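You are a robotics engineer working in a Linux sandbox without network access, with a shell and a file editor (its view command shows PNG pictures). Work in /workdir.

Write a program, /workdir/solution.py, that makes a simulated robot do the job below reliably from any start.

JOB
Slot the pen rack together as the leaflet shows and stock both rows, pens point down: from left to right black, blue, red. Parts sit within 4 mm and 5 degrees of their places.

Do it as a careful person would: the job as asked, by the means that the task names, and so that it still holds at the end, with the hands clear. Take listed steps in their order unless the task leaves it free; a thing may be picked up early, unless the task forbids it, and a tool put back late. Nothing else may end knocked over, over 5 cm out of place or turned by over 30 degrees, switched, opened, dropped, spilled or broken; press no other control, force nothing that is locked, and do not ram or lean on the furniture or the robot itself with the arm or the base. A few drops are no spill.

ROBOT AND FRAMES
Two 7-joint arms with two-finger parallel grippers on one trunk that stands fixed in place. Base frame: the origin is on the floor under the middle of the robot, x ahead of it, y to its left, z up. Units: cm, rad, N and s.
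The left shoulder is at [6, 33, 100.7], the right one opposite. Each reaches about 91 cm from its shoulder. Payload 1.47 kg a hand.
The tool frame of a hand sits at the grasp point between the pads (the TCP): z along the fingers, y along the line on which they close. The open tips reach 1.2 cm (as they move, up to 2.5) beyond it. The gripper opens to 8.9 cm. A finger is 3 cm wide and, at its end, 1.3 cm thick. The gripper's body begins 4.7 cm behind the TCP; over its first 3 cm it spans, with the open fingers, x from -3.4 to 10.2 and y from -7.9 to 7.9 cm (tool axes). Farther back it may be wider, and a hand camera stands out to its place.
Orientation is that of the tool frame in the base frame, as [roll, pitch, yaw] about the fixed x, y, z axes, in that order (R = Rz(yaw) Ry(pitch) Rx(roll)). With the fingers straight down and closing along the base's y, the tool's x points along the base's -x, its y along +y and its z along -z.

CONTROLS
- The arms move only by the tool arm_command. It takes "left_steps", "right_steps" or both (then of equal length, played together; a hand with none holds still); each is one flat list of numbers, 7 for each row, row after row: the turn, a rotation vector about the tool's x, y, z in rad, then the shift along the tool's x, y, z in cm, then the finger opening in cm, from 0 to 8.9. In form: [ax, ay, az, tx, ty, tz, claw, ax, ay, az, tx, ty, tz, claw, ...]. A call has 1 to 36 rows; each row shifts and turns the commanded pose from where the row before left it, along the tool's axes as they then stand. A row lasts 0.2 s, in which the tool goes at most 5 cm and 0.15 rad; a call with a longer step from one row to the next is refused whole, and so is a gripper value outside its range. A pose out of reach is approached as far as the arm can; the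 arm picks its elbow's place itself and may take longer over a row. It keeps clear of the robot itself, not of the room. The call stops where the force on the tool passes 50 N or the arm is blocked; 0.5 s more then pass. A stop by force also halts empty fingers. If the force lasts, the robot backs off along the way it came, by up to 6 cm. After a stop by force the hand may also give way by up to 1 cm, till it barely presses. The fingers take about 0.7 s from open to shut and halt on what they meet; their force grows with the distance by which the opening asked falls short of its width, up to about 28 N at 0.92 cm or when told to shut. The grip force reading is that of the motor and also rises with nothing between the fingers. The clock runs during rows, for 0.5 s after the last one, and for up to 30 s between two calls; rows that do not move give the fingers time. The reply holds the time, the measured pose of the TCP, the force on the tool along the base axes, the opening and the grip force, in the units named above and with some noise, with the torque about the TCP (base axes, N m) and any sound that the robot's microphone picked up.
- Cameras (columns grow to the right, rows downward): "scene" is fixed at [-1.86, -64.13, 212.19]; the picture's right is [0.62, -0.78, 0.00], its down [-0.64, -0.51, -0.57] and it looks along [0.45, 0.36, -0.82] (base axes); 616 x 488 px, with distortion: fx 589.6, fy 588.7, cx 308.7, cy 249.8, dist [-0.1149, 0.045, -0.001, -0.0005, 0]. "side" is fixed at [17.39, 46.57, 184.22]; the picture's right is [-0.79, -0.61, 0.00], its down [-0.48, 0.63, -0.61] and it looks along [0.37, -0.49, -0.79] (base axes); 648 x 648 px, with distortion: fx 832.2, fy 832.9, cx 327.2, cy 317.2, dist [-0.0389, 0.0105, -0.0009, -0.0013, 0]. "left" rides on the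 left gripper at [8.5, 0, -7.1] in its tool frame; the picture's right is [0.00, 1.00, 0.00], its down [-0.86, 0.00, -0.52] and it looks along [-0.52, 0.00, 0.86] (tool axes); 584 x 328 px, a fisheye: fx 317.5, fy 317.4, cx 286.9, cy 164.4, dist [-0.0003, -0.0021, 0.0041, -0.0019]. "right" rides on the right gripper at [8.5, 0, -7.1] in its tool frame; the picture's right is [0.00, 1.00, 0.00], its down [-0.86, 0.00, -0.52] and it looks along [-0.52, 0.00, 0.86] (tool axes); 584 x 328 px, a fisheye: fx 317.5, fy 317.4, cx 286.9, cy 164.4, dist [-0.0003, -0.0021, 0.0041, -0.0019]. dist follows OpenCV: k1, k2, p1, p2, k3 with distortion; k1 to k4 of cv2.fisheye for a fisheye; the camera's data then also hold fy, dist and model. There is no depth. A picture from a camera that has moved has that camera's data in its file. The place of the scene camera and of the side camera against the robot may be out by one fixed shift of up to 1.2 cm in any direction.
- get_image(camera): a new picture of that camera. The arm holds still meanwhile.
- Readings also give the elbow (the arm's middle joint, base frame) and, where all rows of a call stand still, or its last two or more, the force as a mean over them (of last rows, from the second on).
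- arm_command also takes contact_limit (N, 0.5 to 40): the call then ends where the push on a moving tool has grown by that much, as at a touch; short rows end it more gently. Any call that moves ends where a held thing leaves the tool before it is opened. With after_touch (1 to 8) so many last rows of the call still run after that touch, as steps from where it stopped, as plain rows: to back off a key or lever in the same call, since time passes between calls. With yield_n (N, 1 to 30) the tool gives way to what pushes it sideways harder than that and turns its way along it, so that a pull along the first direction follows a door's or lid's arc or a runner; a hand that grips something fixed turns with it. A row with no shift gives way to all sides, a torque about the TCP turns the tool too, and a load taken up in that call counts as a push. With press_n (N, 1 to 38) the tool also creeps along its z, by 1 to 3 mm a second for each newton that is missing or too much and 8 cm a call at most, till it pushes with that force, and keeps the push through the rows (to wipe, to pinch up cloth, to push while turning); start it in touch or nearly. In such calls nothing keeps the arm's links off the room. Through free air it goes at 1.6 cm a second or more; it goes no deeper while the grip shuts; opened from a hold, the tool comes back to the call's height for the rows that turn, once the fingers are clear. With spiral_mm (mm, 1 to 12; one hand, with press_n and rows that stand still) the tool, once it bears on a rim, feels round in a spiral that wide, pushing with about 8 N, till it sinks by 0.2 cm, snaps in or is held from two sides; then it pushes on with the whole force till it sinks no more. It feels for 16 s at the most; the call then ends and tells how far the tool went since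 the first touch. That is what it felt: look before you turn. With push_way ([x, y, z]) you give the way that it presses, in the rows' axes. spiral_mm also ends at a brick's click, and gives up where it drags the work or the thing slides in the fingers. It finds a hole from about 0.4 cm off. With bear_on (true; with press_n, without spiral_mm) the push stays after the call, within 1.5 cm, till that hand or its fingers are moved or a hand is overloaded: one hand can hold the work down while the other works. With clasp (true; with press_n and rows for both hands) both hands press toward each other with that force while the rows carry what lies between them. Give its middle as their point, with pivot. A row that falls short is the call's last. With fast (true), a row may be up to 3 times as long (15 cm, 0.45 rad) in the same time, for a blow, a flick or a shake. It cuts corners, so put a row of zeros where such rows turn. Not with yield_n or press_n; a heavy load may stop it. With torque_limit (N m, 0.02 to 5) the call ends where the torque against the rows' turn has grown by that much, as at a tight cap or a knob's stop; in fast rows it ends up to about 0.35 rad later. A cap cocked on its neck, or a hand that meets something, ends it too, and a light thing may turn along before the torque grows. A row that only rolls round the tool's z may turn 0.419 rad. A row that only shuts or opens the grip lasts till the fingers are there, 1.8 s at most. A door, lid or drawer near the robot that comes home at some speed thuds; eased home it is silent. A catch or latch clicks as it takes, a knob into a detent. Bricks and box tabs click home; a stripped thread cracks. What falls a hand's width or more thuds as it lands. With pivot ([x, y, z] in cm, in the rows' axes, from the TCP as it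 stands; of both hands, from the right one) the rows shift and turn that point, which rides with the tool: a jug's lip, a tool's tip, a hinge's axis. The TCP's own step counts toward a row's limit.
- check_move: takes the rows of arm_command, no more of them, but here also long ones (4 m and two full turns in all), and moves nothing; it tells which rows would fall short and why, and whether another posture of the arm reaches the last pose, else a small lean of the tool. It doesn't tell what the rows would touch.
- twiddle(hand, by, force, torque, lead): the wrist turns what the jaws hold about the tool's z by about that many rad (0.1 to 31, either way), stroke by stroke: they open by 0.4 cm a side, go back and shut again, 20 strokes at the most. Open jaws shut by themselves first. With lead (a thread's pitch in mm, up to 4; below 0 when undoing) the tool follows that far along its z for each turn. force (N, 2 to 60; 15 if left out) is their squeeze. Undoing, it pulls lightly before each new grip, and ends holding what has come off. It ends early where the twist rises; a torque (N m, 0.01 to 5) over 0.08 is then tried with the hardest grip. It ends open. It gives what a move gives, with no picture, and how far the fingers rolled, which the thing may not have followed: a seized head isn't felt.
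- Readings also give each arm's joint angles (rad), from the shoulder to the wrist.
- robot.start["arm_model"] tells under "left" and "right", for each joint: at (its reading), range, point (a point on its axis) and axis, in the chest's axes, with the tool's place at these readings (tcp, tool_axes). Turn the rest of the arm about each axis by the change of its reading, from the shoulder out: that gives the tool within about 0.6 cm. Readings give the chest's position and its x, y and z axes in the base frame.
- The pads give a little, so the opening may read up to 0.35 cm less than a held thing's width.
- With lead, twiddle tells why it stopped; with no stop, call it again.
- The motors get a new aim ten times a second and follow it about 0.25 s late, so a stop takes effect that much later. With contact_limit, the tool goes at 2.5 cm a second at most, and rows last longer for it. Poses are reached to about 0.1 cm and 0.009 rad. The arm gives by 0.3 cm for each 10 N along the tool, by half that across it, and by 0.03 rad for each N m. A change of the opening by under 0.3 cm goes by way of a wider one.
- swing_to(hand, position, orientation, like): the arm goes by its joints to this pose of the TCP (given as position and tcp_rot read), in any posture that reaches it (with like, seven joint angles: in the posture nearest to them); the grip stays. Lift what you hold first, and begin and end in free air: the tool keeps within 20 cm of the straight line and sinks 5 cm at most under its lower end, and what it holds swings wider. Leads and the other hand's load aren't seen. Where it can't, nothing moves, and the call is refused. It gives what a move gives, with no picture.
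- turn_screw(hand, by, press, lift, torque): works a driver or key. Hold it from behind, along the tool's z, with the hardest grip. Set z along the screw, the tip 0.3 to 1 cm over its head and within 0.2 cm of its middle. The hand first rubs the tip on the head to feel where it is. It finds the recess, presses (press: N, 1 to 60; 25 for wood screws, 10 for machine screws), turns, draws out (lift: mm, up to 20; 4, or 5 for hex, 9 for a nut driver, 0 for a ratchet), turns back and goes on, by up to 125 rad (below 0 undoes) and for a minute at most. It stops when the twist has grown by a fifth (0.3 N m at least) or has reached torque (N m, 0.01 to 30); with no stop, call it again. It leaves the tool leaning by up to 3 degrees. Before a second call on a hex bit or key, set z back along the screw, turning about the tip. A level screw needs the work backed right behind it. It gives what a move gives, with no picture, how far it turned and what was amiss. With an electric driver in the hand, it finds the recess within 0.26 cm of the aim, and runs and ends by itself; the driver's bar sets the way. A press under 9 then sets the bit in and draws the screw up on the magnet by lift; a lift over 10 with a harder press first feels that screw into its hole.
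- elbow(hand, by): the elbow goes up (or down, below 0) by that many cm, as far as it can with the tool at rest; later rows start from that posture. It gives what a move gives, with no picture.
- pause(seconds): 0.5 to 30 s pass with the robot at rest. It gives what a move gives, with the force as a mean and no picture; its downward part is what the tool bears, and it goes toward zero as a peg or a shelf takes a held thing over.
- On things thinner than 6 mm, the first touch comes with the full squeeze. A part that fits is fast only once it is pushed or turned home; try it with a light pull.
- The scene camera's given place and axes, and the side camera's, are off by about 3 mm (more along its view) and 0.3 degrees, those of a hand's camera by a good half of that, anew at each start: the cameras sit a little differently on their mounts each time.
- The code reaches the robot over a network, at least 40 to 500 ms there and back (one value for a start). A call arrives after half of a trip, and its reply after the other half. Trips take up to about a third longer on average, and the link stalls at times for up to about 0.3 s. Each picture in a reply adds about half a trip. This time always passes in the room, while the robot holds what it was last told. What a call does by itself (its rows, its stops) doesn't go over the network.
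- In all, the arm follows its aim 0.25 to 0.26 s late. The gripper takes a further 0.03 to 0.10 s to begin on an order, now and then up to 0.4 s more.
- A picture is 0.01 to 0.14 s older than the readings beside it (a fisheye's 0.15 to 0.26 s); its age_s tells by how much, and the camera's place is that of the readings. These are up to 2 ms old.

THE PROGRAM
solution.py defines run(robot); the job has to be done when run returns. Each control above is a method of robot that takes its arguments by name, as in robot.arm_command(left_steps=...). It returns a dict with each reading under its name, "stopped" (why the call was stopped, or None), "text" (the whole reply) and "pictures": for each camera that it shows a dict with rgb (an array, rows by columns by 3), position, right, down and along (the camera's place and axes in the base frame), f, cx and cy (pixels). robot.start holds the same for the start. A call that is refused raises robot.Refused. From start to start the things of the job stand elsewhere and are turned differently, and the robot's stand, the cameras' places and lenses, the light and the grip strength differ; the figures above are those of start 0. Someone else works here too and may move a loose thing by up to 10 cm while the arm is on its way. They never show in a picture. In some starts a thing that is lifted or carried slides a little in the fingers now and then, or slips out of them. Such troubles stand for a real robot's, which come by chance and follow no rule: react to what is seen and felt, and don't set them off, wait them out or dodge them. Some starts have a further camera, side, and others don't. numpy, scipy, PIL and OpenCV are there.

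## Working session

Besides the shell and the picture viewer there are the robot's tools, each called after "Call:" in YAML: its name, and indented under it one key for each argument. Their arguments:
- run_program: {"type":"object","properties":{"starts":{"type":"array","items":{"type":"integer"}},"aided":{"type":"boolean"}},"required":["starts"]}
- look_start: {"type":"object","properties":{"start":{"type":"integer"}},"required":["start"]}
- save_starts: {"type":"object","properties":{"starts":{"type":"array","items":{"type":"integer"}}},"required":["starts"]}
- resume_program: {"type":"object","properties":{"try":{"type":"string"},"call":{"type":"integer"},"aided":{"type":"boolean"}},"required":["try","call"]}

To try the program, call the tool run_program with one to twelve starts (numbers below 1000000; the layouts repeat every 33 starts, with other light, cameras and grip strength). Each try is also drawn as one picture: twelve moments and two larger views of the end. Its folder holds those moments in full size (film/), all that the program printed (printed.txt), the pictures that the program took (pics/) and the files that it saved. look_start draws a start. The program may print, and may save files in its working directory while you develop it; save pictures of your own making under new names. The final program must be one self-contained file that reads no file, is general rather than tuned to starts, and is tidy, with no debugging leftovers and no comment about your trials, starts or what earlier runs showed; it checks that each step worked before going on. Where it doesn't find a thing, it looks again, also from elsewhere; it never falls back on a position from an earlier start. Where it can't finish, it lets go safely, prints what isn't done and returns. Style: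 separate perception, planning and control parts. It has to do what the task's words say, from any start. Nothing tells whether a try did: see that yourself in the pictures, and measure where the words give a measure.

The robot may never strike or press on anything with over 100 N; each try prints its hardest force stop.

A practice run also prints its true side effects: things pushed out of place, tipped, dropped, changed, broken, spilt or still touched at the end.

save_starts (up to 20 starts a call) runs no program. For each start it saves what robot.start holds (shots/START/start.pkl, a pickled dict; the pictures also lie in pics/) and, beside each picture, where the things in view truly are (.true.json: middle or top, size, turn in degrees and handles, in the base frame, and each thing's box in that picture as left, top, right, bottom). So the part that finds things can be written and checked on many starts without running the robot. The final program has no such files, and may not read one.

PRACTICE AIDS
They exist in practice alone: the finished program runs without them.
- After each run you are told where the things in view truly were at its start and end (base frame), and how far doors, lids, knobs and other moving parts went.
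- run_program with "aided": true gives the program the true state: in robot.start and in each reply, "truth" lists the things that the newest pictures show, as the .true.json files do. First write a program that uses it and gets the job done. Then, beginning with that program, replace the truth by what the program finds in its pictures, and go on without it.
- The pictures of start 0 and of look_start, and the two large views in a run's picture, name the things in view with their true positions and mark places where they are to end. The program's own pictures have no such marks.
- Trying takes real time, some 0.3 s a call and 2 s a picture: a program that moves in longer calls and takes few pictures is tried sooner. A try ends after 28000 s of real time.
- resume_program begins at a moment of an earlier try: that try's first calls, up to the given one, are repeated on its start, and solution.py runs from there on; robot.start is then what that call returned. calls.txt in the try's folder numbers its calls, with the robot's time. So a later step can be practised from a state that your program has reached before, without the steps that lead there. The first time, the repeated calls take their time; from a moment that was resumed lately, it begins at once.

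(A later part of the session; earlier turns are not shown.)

```bash
cd /workdir; cat src/38_scene.py
```

```text
# ======================================================================
# Perception: what stands where
# ======================================================================

NAMES = {BASE: "base", HOLDER: "panel holder", PEN_BLOCK: "pen block", LEAFLET: "leaflet",
         SIDE: "side panel", PLATE: "hole plate", HEADER: "header", PEN: "pen"}


def furniture(x=64.0, y=-6.0):
    """The table under a work place, and the room to either side in front of it, where shop furniture may stand."""
    return Boxes.spanning((x - 20, x + 70, y - 90, y + 110, TABLE_Z - 10, TABLE_Z - 0.5),
                          (-10, x - 13, y + 52, y + 120, 0, 101), (-10, x - 20, y - 120, y - 75, 0, 101))


class Thing:
    """A part or a stand: its pose, the stand that carries it and its place there, its seat, and the grasp that holds it.

    A part that is astray may lie or lean in any attitude.
    """

    def __init__(self, shape, frame, carrier=None, place=None, colour=None, astray=False):
        self.shape, self.frame, self.carrier, self.place, self.colour, self.astray = shape, frame, carrier, place, colour, astray
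        self.name, self.seat, self.grasp = NAMES[shape], None, None

    @property
    def kind(self):
        return self.shape, self.colour

    @property
    def boxes(self):
        return self.shape.boxes.placed(self.frame)

    @property
    def middle(self):
        return apply(self.frame, self.shape.middle)

    @property
    def on_table(self):
        """Whether the thing stands or lies level by itself."""
        return self.carrier is None and self.grasp is None and not self.astray

    @property
    def expected(self):
        """The pose that the thing should have by what holds it."""
        if self.on_table:
            return upright(self.frame, self.frame[2, 3] if self.shape is PLATE else TABLE_Z)
        return self.frame if self.carrier is None else self.carrier.frame @ self.place

    @property
    def doubt(self):
        """How far the thing may be from where it is expected, and in which axes."""
        if self.grasp is not None:
            return IN_HAND[self.shape] if self.grasp.regular else LOOSELY_HELD, self.frame @ self.grasp.tool @ self.grasp.pinch
        if self.astray:
            return ASTRAY, self.frame @ shift(*self.shape.middle)
        if self.seat is not None and self.shape is PEN:      # it leans into a corner of its hole
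            return SEATED[PEN], self.expected @ shift(0, 0, 3.0) @ spin(Z, 45)
        return UNMOVED if self.carrier is None else (STORED if self.seat is None else SEATED)[self.shape], self.expected

    def lodge(self, stand, place, seat=None):
        self.carrier, self.place, self.seat, self.astray = stand, place, seat, False
        self.frame = aligned(self.shape, self.frame, self.expected)

    def dislodge(self):
        self.carrier, self.place, self.seat, self.astray = None, None, None, True


class Scene:
    """Everything on the table as last seen, and the parts that have gone from where they were."""

    def __init__(self):
        self.things, self.gone, self.stands, self.furniture = [], [], {}, furniture()
        self.views = []                      # the latest pictures of the whole work place
        self.inland = None                   # plan map of the distance from the table's edge

    @property
    def base(self):
        return self.stands[BASE]

    def add(self, *arguments):
        self.things.append(Thing(*arguments))
        return self.things[-1]

    def strike_off(self, parts):
        self.things, self.gone = [thing for thing in self.things if thing not in parts], self.gone + parts

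    def boxes(self, *without):
        return Boxes.joined(thing.boxes for thing in self.things if thing not in without)

    def obstacles(self, *without):
        """What an arm must keep clear of. A pen that leans in the rack gives way as far as upright."""
        things = [thing.shape.boxes.placed(thing.expected if thing.seat and thing.shape is PEN else thing.frame)
                  for thing in self.things if thing not in without]
        return Boxes.joined([self.furniture] + things)

    def leaning(self, *without):
        """The pens in the rack as they really lean."""
        return Boxes.joined(part.boxes for part in self.carried_by(self.base) if part.shape is PEN and part not in without)

    def risk_at(self, points):
        """How bad it would be to drop a thing from these points."""
        return 4 + np.maximum(points[:, 2] - TABLE_Z, 0) + 2 * np.maximum(12 - look_up(self.inland, points), 0)

    def loose(self, shape=None, colour=None):
        """The parts of a kind, or of all kinds, that are not in the rack."""
        return [thing for thing in self.things if thing.seat is None and (thing.kind == (shape, colour) if shape else thing.shape in SPINS)]

    def missing(self, shape, colour=None):
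        """How many parts of a kind are not accounted for."""
        return sum(seat.kind == (shape, colour) for seat in SEATS) - sum(thing.kind == (shape, colour) for thing in self.things)

    def carried_by(self, stand):
        return [thing for thing in self.things if thing.carrier is stand]

    def group(self, stand):
        """A stand with what it carries; pens in the rack have too much play to tell where that is."""
        back, things = inverse(stand.frame), [stand] + self.carried_by(stand)
        riders = [thing for thing in things if thing.seat and thing.shape is PEN]
        return Group([(thing.shape, back @ thing.frame) for thing in things if thing not in riders],
                     Boxes.joined(rider.boxes for rider in riders).placed(back))

    def home(self, seat):
        return self.base.frame @ seat.frame

    def part_in(self, seat):
        return next((thing for thing in self.things if thing.seat is seat), None)

    def open_seats(self):
        """The empty seats of the first step that is not done."""
        empty = ([seat for seat in step if self.part_in(seat) is None] for step in STEPS)
        return next((seats for seats in empty if seats), [])

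    def bears(self, part):
        """Whether another part in the rack rests on this one."""
        return any(part.seat in other.seat.guides for other in self.carried_by(self.base))

    @property
    def top_plate(self):
        return next(filter(None, map(self.part_in, reversed(PLATE_SEATS))), None)

    def shear_at(self, frame):
        """How far the side panels lean to the left, in rad, under the top plate at a pose."""
        return (inverse(self.base.frame) @ frame)[1, 3] / self.top_plate.seat.sway[1]

    @property
    def shear(self):
        return 0.0 if self.top_plate is None else self.shear_at(self.top_plate.frame)

    @property
    def crooked(self):
        """Whether the rack leans so far that its header is out of place."""
        return self.part_in(HEADER_SEAT) is not None and abs(self.shear) * FORK_FLOOR > 0.33

    def swayed(self, part, shear):
        """The pose that a part should have in the rack as that leans."""
        return self.home(part.seat) @ as_frame(shear * part.seat.sway) @ inverse(part.seat.frame) @ part.place

    def mouths(self, seat):
        """Where the openings for a part's ends now are."""
        points = apply(moved(seat.frame, seat.entry * Z), seat.ends)
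        return np.array([apply(self.part_in(guide).frame @ inverse(guide.frame) if guide else self.base.frame, point)
                         for guide, point in zip(seat.guides, points)])

    def vacancies(self, shape, colour):
        """Free places for a kind of part, each as a stand, the place in it, and the seat if it is one."""
        places = [(self.base, seat.frame, seat) for seat in SEATS if seat.kind == (shape, colour)]
        places += [(self.stands[PEN_BLOCK], hole, None) for hole in BLOCK_HOLES if shape is PEN]
        places += [(self.stands[HOLDER], slot @ spin(Z, yaw), None) for slot in HOLDER_SLOTS for yaw in SLOT_TURNS.get(shape, ())]
        return [(stand, place, seat) for stand, place, seat in places
                if all(gap_between(place, part.place)[0] > 1.0 for part in self.carried_by(stand))]

    def bare_places(self):
        """Poses at which a plate could lie on the bare table."""
        bare, grid = plan_maps(self.views, "table", TABLE_Z, self.boxes())[1] > 0.3, plan_grid(TABLE_Z + SHEET / 2)
        points = np.array(list(itertools.product(np.arange(-4, 4.1, 1.0), np.arange(-11, 11.1, 1.0), [0])))
        places = np.array([shift(*at) @ spin(Z, yaw) for at in grid[::5, ::5].reshape(-1, 3) for yaw in range(-80, 81, 20)])
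        cells = cells_of(points @ places[:, :3, :3].transpose(0, 2, 1) + places[:, None, :3, 3])[..., :2]
        inside = ((cells >= 0) & (cells < bare.shape)).all((1, 2))
        places = places[inside][bare[cells[inside, :, 0], cells[inside, :, 1]].all(1)]
        return places[self.boxes().gaps(places, PLATE.boxes.halves[0]) > 2.0]

    # -------------------------------------------------- finding things

    def survey(self, views):
        """Bring the stands up to date from pictures from above; if no part is held, strike off the loose ones that don't show."""
        held = any(thing.grasp for thing in self.things)
        self.strike_off([thing for thing in self.things if thing.astray and not held])
        self.follow_shear(views)
        for shape, room in ((BASE, Boxes()), (HOLDER, HOLDER_ROOM), (PEN_BLOCK, BLOCK_ROOM)):
            if shape not in self.stands:
                self.find_stand(shape, room, views)
            elif self.measure(self.stands[shape], views) is False:
                self.follow_stand(self.stands[shape], views)
        if not held:
            self.strike_off([part for part in self.loose() if self.measure(part, views) is False])
            self.map_table(views)

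    def find_stand(self, shape, room, views):
        fit = find_stand(shape, shape, room, views, self.boxes())
        if fit is not None and not self.stands:           # the first find also shows how the cameras sit
            fit = Fit(shape, *fit_mounts([shape], [fit.frame], views, STANDING, [Boxes()]), views, STANDING, reaches=(2,))
        note('stand', NAMES[shape], fit and (rpy(fit.frame), fit.hits, fit.count, round(fit.support, 2)))
        if fit is None or fit.support < SEEN:
            raise Trouble(f"the {NAMES[shape]} is not to be seen")
        if not self.stands:
            self.furniture = furniture(*fit.frame[:2, 3])
        self.stands[shape] = self.add(shape, fit.frame)

    def follow_stand(self, stand, views):
        """Find a stand that seems to have been moved. It may only be covered, so it stays if it shows nowhere else."""
        fit = find_stand(stand.shape, self.group(stand), Boxes(), views, self.boxes(stand, *self.carried_by(stand)))
        note('follow', stand.name, fit and (rpy(fit.frame), fit.hits, fit.count, round(fit.support, 2)))
        if fit is not None and fit.support > SEEN:
            self.relocate(stand, fit.frame)

    def map_table(self, views):
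        """Find the leaflet, and the table top in front of it."""
        leaflet = next((thing for thing in self.things if thing.shape is LEAFLET), None)
        frame = find_leaflet(views, self.boxes(leaflet))
        if frame is None and leaflet is None:
            raise Trouble("the leaflet is not to be seen")
        leaflet = leaflet or self.add(LEAFLET, frame)
        leaflet.frame = leaflet.frame if frame is None else frame
        covered = Boxes.spanning((-0.5, 60, -23, 23, -1, 1)).placed(leaflet.frame).holds(plan_grid(TABLE_Z).reshape(-1, 3))
        table = table_map(views, self.boxes())
        self.views, self.inland = views, CELL * distance_transform_edt(table) * ~covered.reshape(table.shape)

    def find_plates(self, views):
        for fit in find_plates(views, self.boxes()) if self.missing(PLATE) else ():
            note('plate', rpy(fit.frame), fit.hits, fit.count, round(fit.support, 2))
            if fit.support > CLEARLY_SEEN and self.missing(PLATE):
                self.add(PLATE, fit.frame)

    def take_stock(self, stand, views):
        """Find anew what stands in the panel holder or in the pen block."""
        self.things = [thing for thing in self.things if thing.carrier is not stand]
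        (self.find_panels if stand.shape is HOLDER else self.find_pens)(stand, views)

    def find_panels(self, holder, views):
        for shape, place, fit in sorted(find_panels(holder.frame, views, self.boxes()), key=lambda entry: -entry[2].evidence):
            note('slot', NAMES[shape], rpy(fit.frame), fit.hits, fit.count, round(fit.support, 2))
            if fit.support > SEEN and self.missing(shape):
                facing = spin(Z, 180 * (shape is HEADER and print_faces_front(fit.frame, views, self.boxes()) < 0))
                self.add(shape, fit.frame @ facing, holder, place @ facing)

    def find_pens(self, block, views):
        pens = [self.add(PEN, block.frame @ hole, block, hole) for hole in BLOCK_HOLES]
        for pen in pens:
            fit = search_fit(PEN, pen.frame, views, STORED[PEN], self.boxes(pen), enough=0.5)
            pen.frame, pen.colour = fit.frame, pen_colour(fit.frame, views, self.boxes(pen))
            note('pen', pen.colour, rpy(fit.frame), fit.hits, fit.count, round(fit.support, 2))
            if pen.colour is None and fit.support < SEEN:
                self.things.remove(pen)

    def last_known(self, shape, colour):
        """Where a missing part was last known to be; one that has never been seen is taken to belong over the base."""
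        return next((thing.frame for thing in reversed(self.gone) if thing.kind == (shape, colour)), moved(self.base.frame, 10 * Z))

    def seek(self, shape, colour, views, suspects):
        """The likeliest pose of a missing part, as a stray that is not entered yet, and its support."""
        hints = [stand.frame @ place for stand, place, _ in self.vacancies(shape, colour)] + [part.frame for part in suspects]
        fit = find_stray(shape, colour, views, self.things, self.inland > 0, self.last_known(shape, colour), hints)
        note('seek', NAMES[shape], colour, len(views), fit and (rpy(fit.frame), fit.hits, fit.count, round(fit.support, 2)))
        return (None, 0.0) if fit is None else (Thing(shape, fit.frame, colour=colour, astray=True), fit.support)

    def enter(self, part, views):
        """Add a part that has been found; it is astray unless it sits in a stand or is a plate that lies level."""
        part.frame = facing_up(part, views, self.boxes())
        for stand, place, seat in self.vacancies(*part.kind):
            if sits(part.shape, part.frame, stand.frame @ place, 6 if seat else 10):
                part.lodge(stand, place, seat)
        for level in (upright(part.frame, TABLE_Z + height + SHEET / 2) for height in (0.0, REST_HEIGHT) if part.shape is PLATE):
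            if (gap_between(part.frame, level) < (0.15, 1.2)).all():
                part.frame, part.astray = level, False
        self.things.append(part)
        note('FOUND', part.name, part.colour, rpy(part.frame), 'astray', part.astray, part.carrier and part.carrier.name, part.seat and part.seat.name)

    # -------------------------------------------------- measuring known things

    def relocate(self, thing, frame):
        """Give a thing a new pose; what it carries goes along."""
        change = frame @ inverse(thing.frame)
        for other in [thing] + self.carried_by(thing):
            other.frame = squared(change @ other.frame)

    def measure(self, thing, views, slack=0.0):
        """Bring the pose of a thing up to date; returns whether it shows there, or None if the views cannot tell."""
        fit = self.fit_standing(thing, views) if thing.on_table else self.fit_part(thing, views, slack)
        note('measure', thing.name, rpy(fit.frame), 'd', tw(inverse(thing.frame) @ fit.frame), fit.hits, fit.count, round(fit.support, 2))
        if fit.support >= (CLEARLY_SEEN if thing.on_table and thing.shape is PLATE else SEEN):
            self.relocate(thing, fit.frame)
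            return True
        telling = fit.count > (20 if thing.shape is PEN else 50) and (thing.seat is None or fit.support < HARDLY_SEEN)
        return False if telling else None

    def calibrate(self, views):
        """Find how the cameras sit on their mounts, from the white things on the table."""
        things, errors = [self.base] + self.loose(PLATE), {view.camera: view.camera.error for view in views}
        frames = fit_mounts([thing.shape for thing in things], [thing.expected for thing in things], views, STANDING,
                            [self.boxes(thing) for thing in things])
        support = Fit(BASE, frames[0], views, UNMOVED, self.boxes(self.base), reaches=(2,)).support
        note('calib', rpy(frames[0]), round(support, 2), *[tw(camera.error) for camera in errors])
        if support < CLEARLY_SEEN:
            for camera, error in errors.items():
                camera.error = error
            raise Trouble("the base is not where it was")
        for thing, frame in zip(things, frames):
            self.relocate(thing, frame)

    def confirm(self, thing, views, needed=True):
        """Measure a thing; if it is not there, that is trouble."""
        if self.measure(thing, views) not in (True, needed or None):
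            raise Trouble(f"the {thing.name} is not where it was")

    def confirm_loose(self, part, views):
        """Make sure of a part that is to be taken, and of the stand that it is in."""
        if part.carrier is not None:
            self.confirm(part.carrier, views, needed=False)
        self.confirm(part, views)
        colour = part.colour and pen_colour(part.frame, views, self.boxes(part))
        if colour not in (part.colour, None):
            part.colour = colour
            raise Trouble(f"the pen is {colour} after all")

    def follow_shear(self, views):
        """If the top plate has jumped to one side, either the base has slid or the side panels have tipped with all that they carry."""
        if self.top_plate is None:
            return
        plate, base = self.top_plate, self.base
        fit = best_of(Fit(PLATE, plate.expected, views, SEATED[PLATE], self.boxes(plate), start=shear * plate.seat.sway)
                      for shear in (0.0, TIPPED, -TIPPED))
        shear, jump = self.shear_at(fit.frame), (inverse(base.frame) @ (fit.frame - plate.frame))[1, 3]
        if fit.support > SEEN and abs(jump) > 0.22:
            stayed, slid = (Fit(BASE, base.frame @ shift(0, far), views, UNMOVED / 2, self.boxes(base), reaches=(2,)) for far in (0, jump))
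            note('JUMP', round(jump, 2), round(shear, 3), stayed.hits, stayed.count, slid.hits, slid.count)
            if slid.evidence > stayed.evidence:
                return self.relocate(base, slid.frame)
            for part in self.carried_by(base):
                part.frame = self.swayed(part, shear)

    def measure_rack(self, views):
        """The base, and then the parts in it whose lean may have changed; returns False if the base does not show."""
        self.follow_shear(views)
        if self.measure(self.base, views) is False:
            return False
        for part in filter(None, map(self.part_in, PLATE_SEATS + SIDE_SEATS)):
            self.measure(part, views)
        return True

    def is_home(self, part, views):
        """Whether a part sits in its seat, for all that the views tell."""
        home = self.measure(part, views, UNSEATED) is not False and sits(part.shape, part.frame, self.home(part.seat))
        note('HOME', part.seat.name, home, *misfit(part.shape, part.frame, self.home(part.seat)))
        return home

    def fit_standing(self, thing, views):
        """A thing on the table is first sought together with what it carries."""
        group, others = self.group(thing), self.boxes(thing, *self.carried_by(thing))
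        whole = Fit(group, thing.expected, views, UNMOVED, others)
        if whole.support < (0.8 if thing.shape is PLATE else 0.6):
            wider = search_fit(group, thing.expected, views, STANDING, others)
            whole = wider if wider.evidence > whole.evidence + 12 + 0.04 * whole.count else whole
        if len(group.members) > 1:
            carried = Boxes.joined(part.boxes for part in self.carried_by(thing)).placed(whole.frame @ inverse(thing.frame))
            alone = Fit(thing.shape, upright(whole.frame), views, UNMOVED / 2, Boxes.joined([others, carried]), reaches=(3, 2))
            whole.frame = alone.frame if alone.support > 0.6 and alone.count > 60 else whole.frame
        return whole

    def fit_part(self, part, views, slack):
        """A part in a hand, in a stand or astray."""
        guess, (spread, axes) = part.expected, part.doubt
        if part.seat is not None and self.top_plate not in (None, part):
            guess, spread = self.swayed(part, self.shear), spread * (LINKED if part.shape is SIDE else 1)
        first = np.clip(as_twist(inverse(axes) @ part.frame @ inverse(guess) @ axes), -2 * spread, 2 * spread)
        others, enough = self.boxes(part), 0.55 if part.shape is PEN else 0.75
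        views = [view for view in views if view.blind_to is not part]
        fit = search_fit(part.shape, guess, views, spread + slack, others, axes, enough, first)
        return fit if part.grasp is None or fit.support > enough else fit_slid(fit, part.shape, guess, views, spread, others, axes)
```

```bash
cd /workdir; cat src/40_body.py src/50_control.py
```

```text
# ======================================================================
# Planning: the robot's own body
# ======================================================================

UPPER_ARM, FOREARM, FOREARM_KINK = 29.77, 35.12, math.radians(12.75)
WRIST_BACK, WRIST_ASIDE = 24.7, 7.6          # from the TCP back along the tool, then aside to the wrist
CAMERA = pose(Rotation.from_matrix([[0, -0.8563, -0.5165], [1, 0, 0], [0, -0.5165, 0.8563]]).as_matrix(), (8.5, 0, -7.1))
ELBOW = (6.0, 6.0, 12.5)                     # halves of a box round its housing, which stands out along its axis
WIDE_OPEN, FINGER = 8.9, 1.21                # widest opening, thickness of a fingertip


def fingertip(gap):
    """How far the tips reach beyond the TCP at an opening."""
    return float(np.interp(gap, [0, 2, 4.5, 6.5, WIDE_OPEN], [2.44, 2.5, 2.34, 1.98, 1.24]))


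def finger_boxes(gap):
    """Both fingers: tip, shank and knuckle."""
    tip, face = fingertip(gap), gap / 2
    knuckle = np.interp(gap, [0.5, 2.4, 6.0, WIDE_OPEN], [-1.1, -1.4, -2.2, -3.4])
    steps = ((FINGER, tip - 1.0, tip), (1.6, knuckle, tip - 1.0), (min(4.1, 8.0 - face), -11.0, knuckle))
    return Boxes.spanning(*[(-1.5, 1.5, side * face, side * (face + thickness), back, front)
                            for thickness, back, front in steps for side in (1, -1)])


PALM = Boxes.spanning((-3.7, 3.7, -5.2, 5.2, -15, -4.7),         # housing
                      (3.7, 11.1, -1.4, 1.4, -16, -6.3),         # camera on its stalk
                      (-6.6, -3.7, -2.0, 2.0, -14.5, -7.7),      # motor
                      (-4.4, 4.4, -4.4, 4.4, -30, -15))          # last link


class Posture:
    """How an arm stands for each of a stack of tool poses, with its elbow turned toward a direction."""

    def __init__(self, shoulder, poses, toward=Z):
        axis = poses[:, :3, 2]
        corner = poses[:, :3, 3] - WRIST_BACK * axis
        forearm = unit(corner - shoulder)
        for _ in range(7):
            aside = unit(forearm - dot(forearm, axis) * axis)
            wrist = corner - WRIST_ASIDE * aside
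            span = np.linalg.norm(wrist - shoulder, axis=1, keepdims=True)
            out = (wrist - shoulder) / span
            up = unit(toward - dot(out, toward) * out)
            drop = np.arccos(np.clip((FOREARM ** 2 + span ** 2 - UPPER_ARM ** 2) / (2 * FOREARM * span), -1, 1))
            cosine, sine = np.cos(drop + FOREARM_KINK), np.sin(drop + FOREARM_KINK)
            forearm, above = cosine * out - sine * up, sine * out + cosine * up
        bend = unit(axis - dot(axis, forearm) * forearm)
        elbow = wrist - FOREARM * (np.cos(drop) * out - np.sin(drop) * up)
        self.spare = UPPER_ARM + FOREARM - span[:, 0]
        self.twist = np.arctan2(dot(np.cross(-above, bend), forearm), dot(-above, bend))[:, 0]
        self.flex = np.arccos(np.clip(dot(forearm, axis), -1, 1))[:, 0]
        self.roll = np.arctan2(dot(aside, poses[:, :3, 1]), dot(aside, poses[:, :3, 0]))[:, 0]
        self.frames = np.stack([frames_from(aside, axis, (corner + wrist) / 2),         # the wrist, and its taper toward the hand
                                frames_from(0.8 * aside + 0.6 * axis, 0.8 * axis - 0.6 * aside, wrist + 0.6 * aside + 5.8 * axis),
                                frames_from(above, forearm, wrist - 16 * forearm),
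                                frames_from(np.cross(out, up), unit(elbow - shoulder), (shoulder + 2 * elbow) / 3)], 1)
        self.halves = np.array([(8.0, 6.0, 4.8), (5.0, 4.8, 2.3), (5.5, 6.0, 20.0), (6.5, 6.5, 15.0)])
        radius = dot(elbow - shoulder, up)       # the arm may swing its elbow outward of where it is expected
        self.swung = frames_from(up, out, elbow - 0.3 * radius * up + (0.7 * radius + 6) * np.sign(shoulder[1]) * np.cross(up, out))

    @property
    def ease(self):
        """Up to 0.6 for a posture that is neither stretched nor twisted."""
        return (0.2 * np.minimum(self.spare, 3) - 0.3 * np.maximum(1.3 - self.spare, 0) - 0.1 * abs(self.roll)
                - np.maximum(0.7 - self.flex, 0))

    def feasible(self, spare=0.6):
        """Within reach, and with the wrist's joints well inside their ranges."""
        return ((self.spare > spare) & (self.spare < 40) & (self.flex > 0.3) & (self.flex < 2.6)
                & (abs(self.twist) < 2.0) & (abs(self.roll) < 2.75))


class Chain:
    """An arm's joints. It follows the tool with the least joint motion, so its elbow drifts, and may sink to one side."""

    def __init__(self, model, chest):
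        self.rest, self.points, self.axes = np.array(model["at"]), np.add(model["point"], chest), unit(model["axis"])
        self.tool = squared(pose(np.transpose(model["tool_axes"]), np.add(model["tcp"], chest)))

    def place(self, joints):
        """A point on each joint's axis, the axes, and the tool pose."""
        frame, points, axes = np.eye(4), [], []
        for point, axis, angle in zip(self.points, self.axes, joints - self.rest):
            points.append(apply(frame, point))
            axes.append(frame[:3, :3] @ axis)
            frame = frame @ shift(*point) @ pose(turn(angle * axis)) @ shift(*-point)
        return np.array(points), np.array(axes), frame @ self.tool

    def elbows(self, joints, poses):
        """The frames of the elbow, with z along its axis, as the tool goes through the poses from where the joints put it."""
        (points, axes, tool), hinges = self.place(joints), []
        for target in poses:
            for share in (0.5, 1.0, 1.0):
                slopes = np.hstack([np.cross(axes, tool[:3, 3] - points) / UPPER_ARM, axes])
                miss = np.append((target - tool)[:3, 3] / UPPER_ARM, turn_vector(target[:3, :3] @ tool[:3, :3].T))
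                joints = joints + share * slopes @ np.linalg.solve(slopes.T @ slopes + 1e-3 * np.eye(6), miss)
                points, axes, tool = self.place(joints)
            hinges.append((axes[2], axes[3], points[3]))
        return frames_from(*np.swapaxes(hinges, 0, 1))


class Body:
    """One arm with its hand and whatever the hand carries, as boxes."""

    def __init__(self, shoulder, gap, load=None, margin=0.0):
        self.shoulder = shoulder
        self.hand = Boxes.joined([finger_boxes(gap).grown(margin), PALM.grown(0.3)] + ([] if load is None else [load]))

    def boxes(self, tool, elbow):
        posture = Posture(self.shoulder, tool[None], elbow - self.shoulder)
        return Boxes.joined([self.hand.placed(tool), Boxes(posture.frames[0], posture.halves)])

    def rooms(self, poses, obstacles, play=0.0):
        """The room around each of the body's boxes at each pose, with some more play for the elbow, and the postures."""
        posture = Posture(self.shoulder, poses)
        frames = np.concatenate([poses[:, None] @ self.hand.frames, posture.frames, posture.swung[:, None]], 1)
        return obstacles.gaps(frames, np.vstack([self.hand.halves, posture.halves + 0.7, np.add((7.5, 4.5, 5.5), play)])), posture

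    def assess(self, poses, obstacles, spare=0.6):
        """The room for the body to stay and work at each pose, -inf where the arm cannot go, and the postures."""
        poses = np.reshape(poses, (-1, 4, 4))
        posture, room = Posture(self.shoulder, poses), np.full(len(poses), -np.inf)
        fine = posture.feasible(spare)
        room[fine] = self.rooms(poses[fine], obstacles, 2.5)[0].min(1)
        return room, posture


# ======================================================================
# Control: the hands
# ======================================================================

SHOULDERS = {"left": (6.0, 33.0, 0.0), "right": (6.0, -33.0, 0.0)}      # from the chest
BERTH = 2.0                                  # how far the arms keep off each other, unless they pass a part
ELBOW_BERTH = 6.0                            # how far a sunken elbow keeps off the furniture


class Hand:
    """One arm: its latest readings, the pose last commanded, its camera, and the thing it holds and the seat that is for."""

    def __init__(self, robot, name):
        self.robot, self.name, self.other = robot, name, None
        self.side = 1 if name == "left" else -1
        self.shoulder = np.add(robot.start["chest position"], SHOULDERS[name])
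        self.home = hand_pose((41, self.side * 42, 111), 0)      # up and back, out of the way
        self.chain = Chain(robot.start["arm_model"][name], robot.start["chest position"])
        self.load = self.errand = self.tool = None
        self.reserved = Boxes()              # room that the arm is about to need
        self.berth, self.pictures = BERTH, 0
        self.failures = []                   # tool poses at which a grasp has failed
        self.read(robot.start)
        self.aim, self.opening = self.tool, min(self.gap, WIDE_OPEN)
        picture = robot.start["pictures"][name]
        self.camera = Camera(picture)
        self.camera_offset = (self.tool @ CAMERA)[:3, 3] - picture["position"]      # pictures against readings

    def read(self, reply):
        tool = pose(Rotation.from_euler("xyz", reply[self.name + "_tcp_rot"]).as_matrix(), reply[self.name + "_position"])
        if self.load is not None:
            self.load.frame = squared(tool @ self.load_in_tool)
        self.tool, self.gap = tool, reply[self.name + "_finger_gap"]
        self.joints, self.elbow = np.array(reply[self.name + "_joint angles"]), np.array(reply[self.name + "_elbow"])

    @property
    def load_in_tool(self):
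        return inverse(self.tool) @ self.load.frame

    def call(self, control, **arguments):
        try:
            reply = getattr(self.robot, control)(**arguments)
        except self.robot.Refused as refusal:
            raise Trouble(f"the {self.name} arm refused a move: {refusal}") from None
        self.read(reply)
        self.other.read(reply)
        return reply

    def body(self, sag=0.0):
        """The arm with its load, which may hang lower by the sag."""
        load = self.load and self.load.shape.boxes.placed(self.load_in_tool).swept(-sag * self.tool[2, :3])
        return Body(self.shoulder, self.gap, load)

    def boxes(self, margin=0.0):
        """The arm and the hand as they stand, without what the hand holds."""
        return Body(self.shoulder, self.gap, margin=margin).boxes(self.tool, self.elbow)

    def let_go(self):
        """Note that the held thing is no longer in the fingers."""
        thing, self.load = self.load, None
        thing.grasp, thing.astray = None, True
        return thing

    def take_hold(self, part, grasp, frame):
        """Note that the fingers have closed on a part that stood at a pose; the pads have centred it between them."""
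        offset = as_twist(inverse(self.tool @ grasp.pinch) @ frame @ grasp.tool @ grasp.pinch) * [1, 0, 1, 0, 1, 0]
        part.frame = self.tool @ grasp.pinch @ as_frame(offset) @ inverse(grasp.tool @ grasp.pinch)
        part.carrier, part.grasp, part.astray, self.load = None, grasp, False, part

    def tool_for(self, frame):
        """The tool pose that puts the held thing at a pose."""
        return frame @ inverse(self.load_in_tool)

    def rows(self, poses):
        """The argument that takes the hand from the first pose through the others."""
        twists = [as_twist(inverse(a) @ b) for a, b in zip(poses, poses[1:])]
        return {self.name + "_steps": [float(value) for twist in twists for value in (*twist[3:], *twist[:3], self.opening)]}

    def can_pass(self, corners):
        return "would fall short" not in self.robot.check_move(**self.rows([self.aim] + corners))["text"]

    def send(self, poses, **options):
        """Play one row to each pose; returns why the arm stopped early, or None."""
        for first in range(0, len(poses), 36):
            path = [self.aim] + poses[first:first + 36]
            stopped, self.aim = self.call("arm_command", **self.rows(path), **options)["stopped"], path[-1]
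            if stopped:                      # the commanded pose stays on its line, as far along as the tool got
                along = np.concatenate([line(a, b, 0.02, 0.2) for a, b in zip(path, path[1:])])
                self.aim = min(along, key=lambda frame: gap_between(frame, self.tool) @ np.array([1, 0.02]))
            if self.load is not None and (self.gap < self.load.grasp.width - 0.35 or "left the tool" in (stopped or "")):
                lost = self.let_go()
                raise Trouble(f"the {lost.name} has left the {self.name} hand")
            if stopped:
                return stopped
        return None

    def through(self, corners, step, degrees=7.5, rests=1):
        """Row poses along straight legs through the corners, resting at each."""
        poses = [self.aim]
        for corner in corners:
            poses += list(line(poses[-1], corner, step, degrees)[1:]) + [corner] * rests
        return poses[1:]

    def go(self, *corners, step=3.0):
        self.glide(self.through(corners, step))

    def glide(self, poses):
        """Move through free air and come to rest."""
        stopped = self.send(poses + poses[-1:])
        if stopped:
            raise Trouble(f"the {self.name} arm {stopped}")
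        if gap_between(self.tool, self.aim)[0] > 2.0:
            self.aim = self.tool
            raise Trouble(f"the {self.name} arm fell short of its goal")

    def feel(self, *corners, limit=3.0, step=0.15):
        """Move slowly and stop at a touch; returns whether there was one."""
        return bool(self.send(self.through(corners, step, 1.5, rests=0), contact_limit=limit))

    def trim(self, share):
        """Take it that a share of the gap between the commanded and the measured pose will last."""
        miss = as_twist(inverse(self.aim) @ self.tool)
        note('trim', self.tool[:3, 3] - self.aim[:3, 3], np.degrees(self.aim[:3, :3] @ miss[3:]))
        self.aim = self.aim @ as_frame(share * miss)

    def settle(self, *corners, rounds=1):
        """Creep to a nearby pose; each round averages more of the arm's error away."""
        for done in range(rounds):
            self.go(*corners[-1 if done else 0:], step=0.6)
            self.trim(0.35 if rounds == 1 else 0.8 / (done + 1))

    def grip(self, opening):
        self.opening = opening
        self.send([self.aim])

    def lift_elbow(self):
        stopped = self.call("elbow", hand=self.name, by=25.0)["stopped"]
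        if stopped:
            self.aim = self.tool
            raise Trouble(f"the {self.name} arm {stopped}")

    def swing(self, target):
        """Go to a pose by the joints, into the elbow-up posture."""
        posture, way = Posture(self.shoulder, target[None]), target[:3, 3] - self.shoulder
        like = [-self.side * math.atan2(way[1], way[0]), 0.3, 0.0, 1.6, -self.side * posture.twist[0], posture.flex[0],
                self.side * posture.roll[0]]
        reply = self.call("swing_to", hand=self.name, position=target[:3, 3].tolist(), like=[float(angle) for angle in like],
                          orientation=Rotation.from_matrix(target[:3, :3]).as_euler("xyz").tolist())
        self.aim = self.tool if reply["stopped"] else target
        if reply["stopped"]:
            raise Trouble(f"the {self.name} arm {reply['stopped']}")

    def look(self):
        picture, self.pictures = self.robot.get_image(camera=self.name)["pictures"][self.name], self.pictures + 1
        end_on = self.load if self.load is not None and self.load.shape is PEN and self.load.grasp.regular else None
        blocked = [hand.boxes(0.1) for hand in (self, self.other)] + ([] if end_on is None else [end_on.boxes.grown(0.2)])
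        return View(self.camera, moved(camera_pose(picture), self.camera_offset), Boxes.joined(blocked), picture["rgb"], end_on)
```

```bash
cd /workdir; cat dev/rp.py dev/smoke.py dev/tail.py dev/build.py; cat /tmp/ed.py; nproc; grep -n "SEEN" src/*.py | head -5
```

```text
"""rp(run,call): replay a try with its own solution.py; returns its globals (G['JOB'] is the job)."""
import os
def rp(run,call):
    s=open(f'/workdir/runs/{run}/solution.py').read(); os.environ['DUMP']='/tmp'
    s=s[:s.index("REPLAY=()")]+f"REPLAY=('/workdir/runs/{run}/log.pkl',{call})\n"+open('/workdir/dev/tail.py').read()
    G={'__name__':'x'}; exec(compile(s,'s','exec'),G); G['NOTES']=open(os.devnull,'w'); ji=G['Job'].__init__
    def init(j,r): G['JOB']=j; ji(j,r)
    G['Job'].__init__=init; G['run'](None,G['REPLAY']); return G
"""smoke.py RUN CALL: current sources against an old log, as far as the calls agree"""
import os,sys,glob
src=''.join(open(f).read().rstrip('\n')+'\n\n\n' for f in sorted(glob.glob('/workdir/src/*.py'))); os.environ['DUMP']='/tmp'
s=src+f"REPLAY=('/workdir/runs/{sys.argv[1]}/log.pkl',{sys.argv[2]})\n"+open('/workdir/dev/tail.py').read()
G={'__name__':'x'}; exec(compile(s,'s','exec'),G); G['run'](None,G['REPLAY'])
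# ---------------------------------------------------------------- development harness
import pickle, time, sys, traceback, os
np.set_printoptions(precision=2, suppress=True, linewidth=170)
class EndOfLog(BaseException): pass
CPU_CAP=globals().get('CPU_CAP',750); CPU0=[0]
class Recorder:
    def __init__(s, robot, replay=None, upto=0):
        s.robot=robot; s.Refused=robot.Refused if robot else type('Refused',(Exception,),{})
        s.old=pickle.load(open(replay,'rb'))[:upto+1] if replay else []
        s.start=s.old[0][2] if s.old else robot.start
        s.log=[('start',{},s.start)]; s.time=0; s.truth=s.start.get('truth')
    def __getattr__(s,n):
        def f(**k):
            i=len(s.log)
            if s.robot is not None and time.process_time()-CPU0[0]>CPU_CAP: raise EndOfLog('cpu cap')
            if i<len(s.old):
                m,k0,o=s.old[i]
                if m!=n or k0.keys()!=k.keys(): raise EndOfLog(f'replay differs at {i}: {m} {list(k0)} vs {n} {list(k)}')
                if 'refused' in o: s.log.append((n,k,o)); raise s.Refused(o['refused'])
            else:
                if s.robot is None: raise EndOfLog('end')
                try: o=getattr(s.robot,n)(**k)
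                except s.Refused as e:
                    s.log.append((n,k,{'refused':str(e)})); raise
            s.log.append((n,k,o)); s.time=o.get('time',s.time)
            if 'truth' in o: s.truth=o['truth']
            return o
        return f
REC=None
NOTES=None
def note(*a):
    print(f'[{len(REC.log)-1} {REC.time:.0f}s]',*a,file=NOTES or sys.stdout,flush=True)
def rpy(F): return np.r_[F[:3,3],Rotation.from_matrix(F[:3,:3]).as_euler('xyz',degrees=True)]
def tw(F): t=as_twist(F); return np.r_[t[:3],np.degrees(t[3:])]
def extra(o): return ' | '.join(l for l in o['text'].split('\n') if not l.startswith(('left_','right_','time','chest','left joints','right joints')))[:400]
_read=Hand.read
def read(self,reply): _read(self,reply); self.force=np.array(reply[self.name+'_contact_force'])
Hand.read=read
_call=Hand.call
def call(self,control,**k):
    o=_call(self,control,**k); opts={a:b for a,b in k.items() if not a.endswith('_steps') and control=='arm_command'}
    if opts or o.get('stopped') or extra(o) or VERBOSE: note(self.name[0],control[:5],opts,self.tool[:3,3],'F',self.force,'gap',self.gap,extra(o))
    return o
Hand.call=call
_view_init=View.__init__
def view_init(s,camera,given,blocked,rgb=None,blind_to=None):
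    _view_init(s,camera,given,blocked,rgb,blind_to); s.rgb=rgb
    if rgb is not None and SEARCHING: SEARCHING[-1].append((s.camera,s.given,s.blocked,rgb))
SEARCHING=[]
View.__init__=view_init
def plain_scene(S):
    def t(x): return dict(name=x.name,frame=x.frame.copy(),carrier=x.carrier and x.carrier.name,place=x.place,colour=x.colour,astray=x.astray,seat=x.seat and x.seat.name)
    return dict(things=[t(x) for x in S.things],gone=[t(x) for x in S.gone],inland=S.inland)
_search=Eyes.search
def search(E,kind,views):
    d=dict(kind=(NAMES[kind[0]],kind[1]),before=plain_scene(E.scene),first=len(views)); r=None; SEARCHING.append([(v.camera,v.given,v.blocked,v.rgb) for v in views])
    try:
        r=_search(E,kind,views); return r
    finally:
        views=SEARCHING.pop()
        d.update(result=r,after=plain_scene(E.scene),truths={i:o['truth'] for i,(_,_,o) in list(enumerate(REC.log))[-150:] if 'truth' in o and o.get('pictures')},
          start={h.name:{k:v for k,v in REC.start['pictures'][h.name].items() if k!='truth'} for h in E.hands},cams={h.name:(h.camera.error,h.camera.gains) for h in E.hands},
          views=[(next(h.name for h in E.hands if h.camera is c),g,b.frames,b.halves,cv2.imencode('.png',np.asarray(rgb,np.uint8))[1]) for c,g,b,rgb in views])
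        pickle.dump(d,open(os.path.join(os.environ.get('DUMP','.'),f'search_{len(REC.log)-1:04d}.pkl'),'wb'))
Eyes.search=search
VERBOSE=False
_run=globals().get('main_run') or run
def run(robot,replay=REPLAY):
    global REC,NOTES
    if robot: NOTES=open('notes.txt','w')
    REC=Recorder(robot,*replay); t=CPU0[0]=time.process_time()
    try: _run(REC)
    except EndOfLog as e: print('ENDOFLOG',e)
    except Exception: traceback.print_exc(file=NOTES or sys.stdout); print(traceback.format_exc()[-300:])
    finally:
        note('cpu',round(time.process_time()-t),'rss',__import__('resource').getrusage(0).ru_maxrss//1024)
        if robot: pickle.dump(REC.log,open('log.pkl','wb'))
def slant(vector): return math.degrees(math.acos(np.clip(unit(vector)[2], -1, 1)))
def wrap(degrees): return (degrees + 180) % 360 - 180
"""build.py [exp.py] [--replay RUN CALL] [--out path] [--final]"""
import sys,glob,ast,re
a=sys.argv[1:]; src=''.join(open(f).read().rstrip('\n')+'\n\n\n' for f in sorted(glob.glob('/workdir/src/*.py')))
out='/workdir/solution.py'
if '--out' in a: i=a.index('--out'); out=a[i+1]; a=a[:i]+a[i+2:]
if '--final' in a:
    lines=src.split('\n'); drop=set()
    for n in ast.walk(ast.parse(src)):
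        if isinstance(n,ast.Expr) and isinstance(n.value,ast.Call) and getattr(n.value.func,'id','')=='note': drop|=set(range(n.lineno-1,n.end_lineno))
    src='\n'.join(l for i,l in enumerate(lines) if i not in drop).rstrip()+'\n'
    tree=ast.parse(src); assert 'note(' not in src
    words=re.findall(r'[A-Za-z_]\w*',re.sub(r'""".*?"""|#[^\n]*','',src,flags=re.S))
    import collections; count=collections.Counter(words)
    print('used once:',[w for w in {n.name for n in ast.walk(tree) if isinstance(n,(ast.FunctionDef,ast.ClassDef))}|{n.id for n in ast.walk(tree) if isinstance(n,ast.Name) and isinstance(n.ctx,ast.Store)}|{n.attr for n in ast.walk(tree) if isinstance(n,ast.Attribute) and isinstance(n.ctx,ast.Store)} if count[w]==1 and not w.startswith('_')])
    for f in ast.walk(tree):
        if isinstance(f,ast.FunctionDef):
            st={n.id for n in ast.walk(f) if isinstance(n,ast.Name) and isinstance(n.ctx,ast.Store)}|{x.arg for x in f.args.args}; ld={n.id for n in ast.walk(f) if isinstance(n,ast.Name) and isinstance(n.ctx,ast.Load)}
            if st-ld-{'_','self','cls'}: print('unused in',f.name,st-ld-{'_','self'})
    open(out,'w').write(src); print(len(src.split('\n')),'lines, longest',max(map(len,src.split('\n')))); sys.exit()
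rep=()
if '--replay' in a: i=a.index('--replay'); rep=(f'/workdir/runs/{a[i+1]}/log.pkl',int(a[i+2])); a=a[:i]+a[i+3:]
open(out,'w').write(src+''.join(open(f).read()+'\n' for f in a)+f'REPLAY={rep!r}\n'+open('/workdir/dev/tail.py').read())
def sub(f,a,b,n=1):
    f='/workdir/src/'+f.replace('.py','')+'.py'; s=open(f).read(); assert s.count(a)>=1,(f,a); open(f,'w').write(s.replace(a,b) if n==0 else s.replace(a,b,n))
def between(f,a,b,new):
    f='/workdir/src/'+f.replace('.py','')+'.py'; s=open(f).read(); i=s.index(a); j=s.index(b,i) if b else len(s); open(f,'w').write(s[:i]+new+s[j:])
2
src/35_find.py:8:SEEN = 0.45                                  # share of a thing's edges that must show for it to count as there
src/35_find.py:9:HARDLY_SEEN = 0.3                            # below this, even a part that is known to have gone home counts as absent
src/35_find.py:10:CLEARLY_SEEN = 0.7                           # the same for a lying plate, which half matches itself one hole further on
src/35_find.py:107:                                              if entry and at != index and entry[2].support > SEEN])
src/38_scene.py:203:        if fit is None or fit.support < SEEN:
```

```bash
cd /workdir; grep -n -B25 -A6 "leant" runs/035_start143/notes.txt | cut -c1-260 | head -80; ls runs/035_start143
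```

```text
58-[51 128s] trim [ 0.02  0.01 -0.03] [ 0.07 -0.15 -0.18]
59-[51 128s] r travel 1 [  64.3   -22.84   92.9  -176.18  -10.49 -108.29] q [ 0.01  0.49  0.29  1.51 -0.35  1.23  2.29]
60-[54 135s] trim [-0.06 -0.03 -0.03] [-0.17  0.11  0.02]
61-[54 135s] r travel 2 [ 70.22 -21.22  91.08 161.52   0.    -5.9 ] q [ 0.05  0.89  0.48  0.96 -0.65  1.54  0.58]
62-[55 135s] pen red [ 65.39 -21.93  74.58   0.4    0.19  11.18] 222 297 0.74
63-[55 135s] pen black [ 66.25 -26.11  74.54   0.17   0.14  11.18] 187 220 0.83
64-[55 135s] pen blue [ 67.11 -30.23  74.51  -0.12   0.01  11.18] 206 243 0.83
65-[55 135s] pen blue [ 70.11 -21.04  74.56  -0.01  -0.02  11.18] 300 353 0.84
66-[55 135s] pen red [ 71.01 -25.16  74.53  -0.02  -0.11  11.18] 209 255 0.8
67-[55 135s] pen black [ 71.81 -29.27  74.49   0.19   0.05  11.18] 220 269 0.8
68-[55 135s] measure pen block [ 68.62 -25.62  73.97   0.     0.    11.31] d [ 0.04 -0.19 -0.01 -0.02 -0.02  0.13] 1668 2131 0.78
69-[55 135s] later [ 87.09 -12.79  75.44  -0.01   0.02  30.52] 0.18
70-[55 135s] pick hole plate right 0.2 [ -0.38   6.32   2.6  180.   -37.5    0.  ] 3.9700000000000006 True None
71-[57 146s] trim [ 0.02  0.02 -0.04] [-0.01  0.2   0.14]
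72-[57 146s] r travel 2 [ 79.96 -15.    91.44 153.32 -22.52  45.21] q [-0.1   0.81  0.56  1.31 -0.98  0.71  0.15]
73-[58 146s] measure hole plate [ 87.15 -12.82  75.42   0.05  -0.01  30.43] d [ 0.04 -0.05 -0.02  0.06 -0.03 -0.09] 194 194 0.97
74-[61 151s] ELBOW right 6 1 [ 35.19 -32.1  106.3 ] [-0.09  1.24  0.68  1.03 -0.79  0.43  0.08] [83.73 -7.56 80.73]
75-[62 152s] r elbow {} [83.72 -7.54 80.64] F [ 0.  -0.2  0.2] gap 4.21 right hand out of reach, approached as far as the arm can: row 1
76-[62 152s] lifted [ 34.44 -28.53 108.54] [ 0.11  1.13  0.32  1.08 -0.18  0.33 -0.23] [83.72 -7.54 80.64]
77-[63 154s] trim [0.1  0.03 0.11] [ 0.09 -0.3  -0.08]
78-[63 154s] r travel 2 [ 83.73  -7.54  80.64 179.97 -37.82  30.37] q [ 0.11  1.13  0.32  1.08 -0.18  0.33 -0.23]
79-[64 154s] measure hole plate [ 87.15 -12.81  75.42   0.    -0.    30.42] d [ 0.01  0.   -0.01 -0.05  0.01 -0.01] 367 367 0.99
80-[65 156s] trim [-0.03  0.01  0.03] [-0.17  0.14  0.  ]
81-[66 157s] trim [-0.02 -0.01 -0.05] [-0.17  0.14  0.  ]
82-[67 159s] trim [0.02 0.08 0.06] [ 0.14 -0.28 -0.01]
83:[68 161s] r arm_c {'contact_limit': 3.0} [83.88 -7.49 79.01] F [-0.6 -1.1  0. ] gap 4.21 the right forearm leant on something, up to 16 N
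84-[68 161s] at [ 0.81  0.07 -0.64 -0.09  0.83 -0.  ] False
85:[69 164s] r arm_c {'contact_limit': 8.0} [83.6  -7.5  80.47] F [-0.6  0.4  0.6] gap 4.21 the right forearm leant on something, up to 16 N
86-[69 164s] TROUBLE the fingers met something on the way to the hole plate
87-[70 165s] r arm_c {'contact_limit': 8.0} [83.6  -7.51 81.08] F [-0.6 -0.5  0. ] gap 4.21 
88-[72 168s] trim [ 0.16 -0.09 -0.02] [-0.19  0.08  0.14]
89-[72 168s] l travel 1 [ 61.41  21.05 110.4  179.79 -24.92   0.23] q [-0.04 -0.03  0.28  1.83 -0.12  0.92  0.3 ]
90-[75 171s] trim [-0.07  0.07  0.01] [ 0.05 -0.04  0.09]
91-[75 171s] l travel 1 [  66.42   31.04  108.32 -179.91  -48.01  -24.98] q [-0.06 -0.02  0.04  2.05  0.81  0.47 -1.07]
calls.txt
film
film.png
log.pkl
notes.txt
pics
printed.txt
solution.py
```

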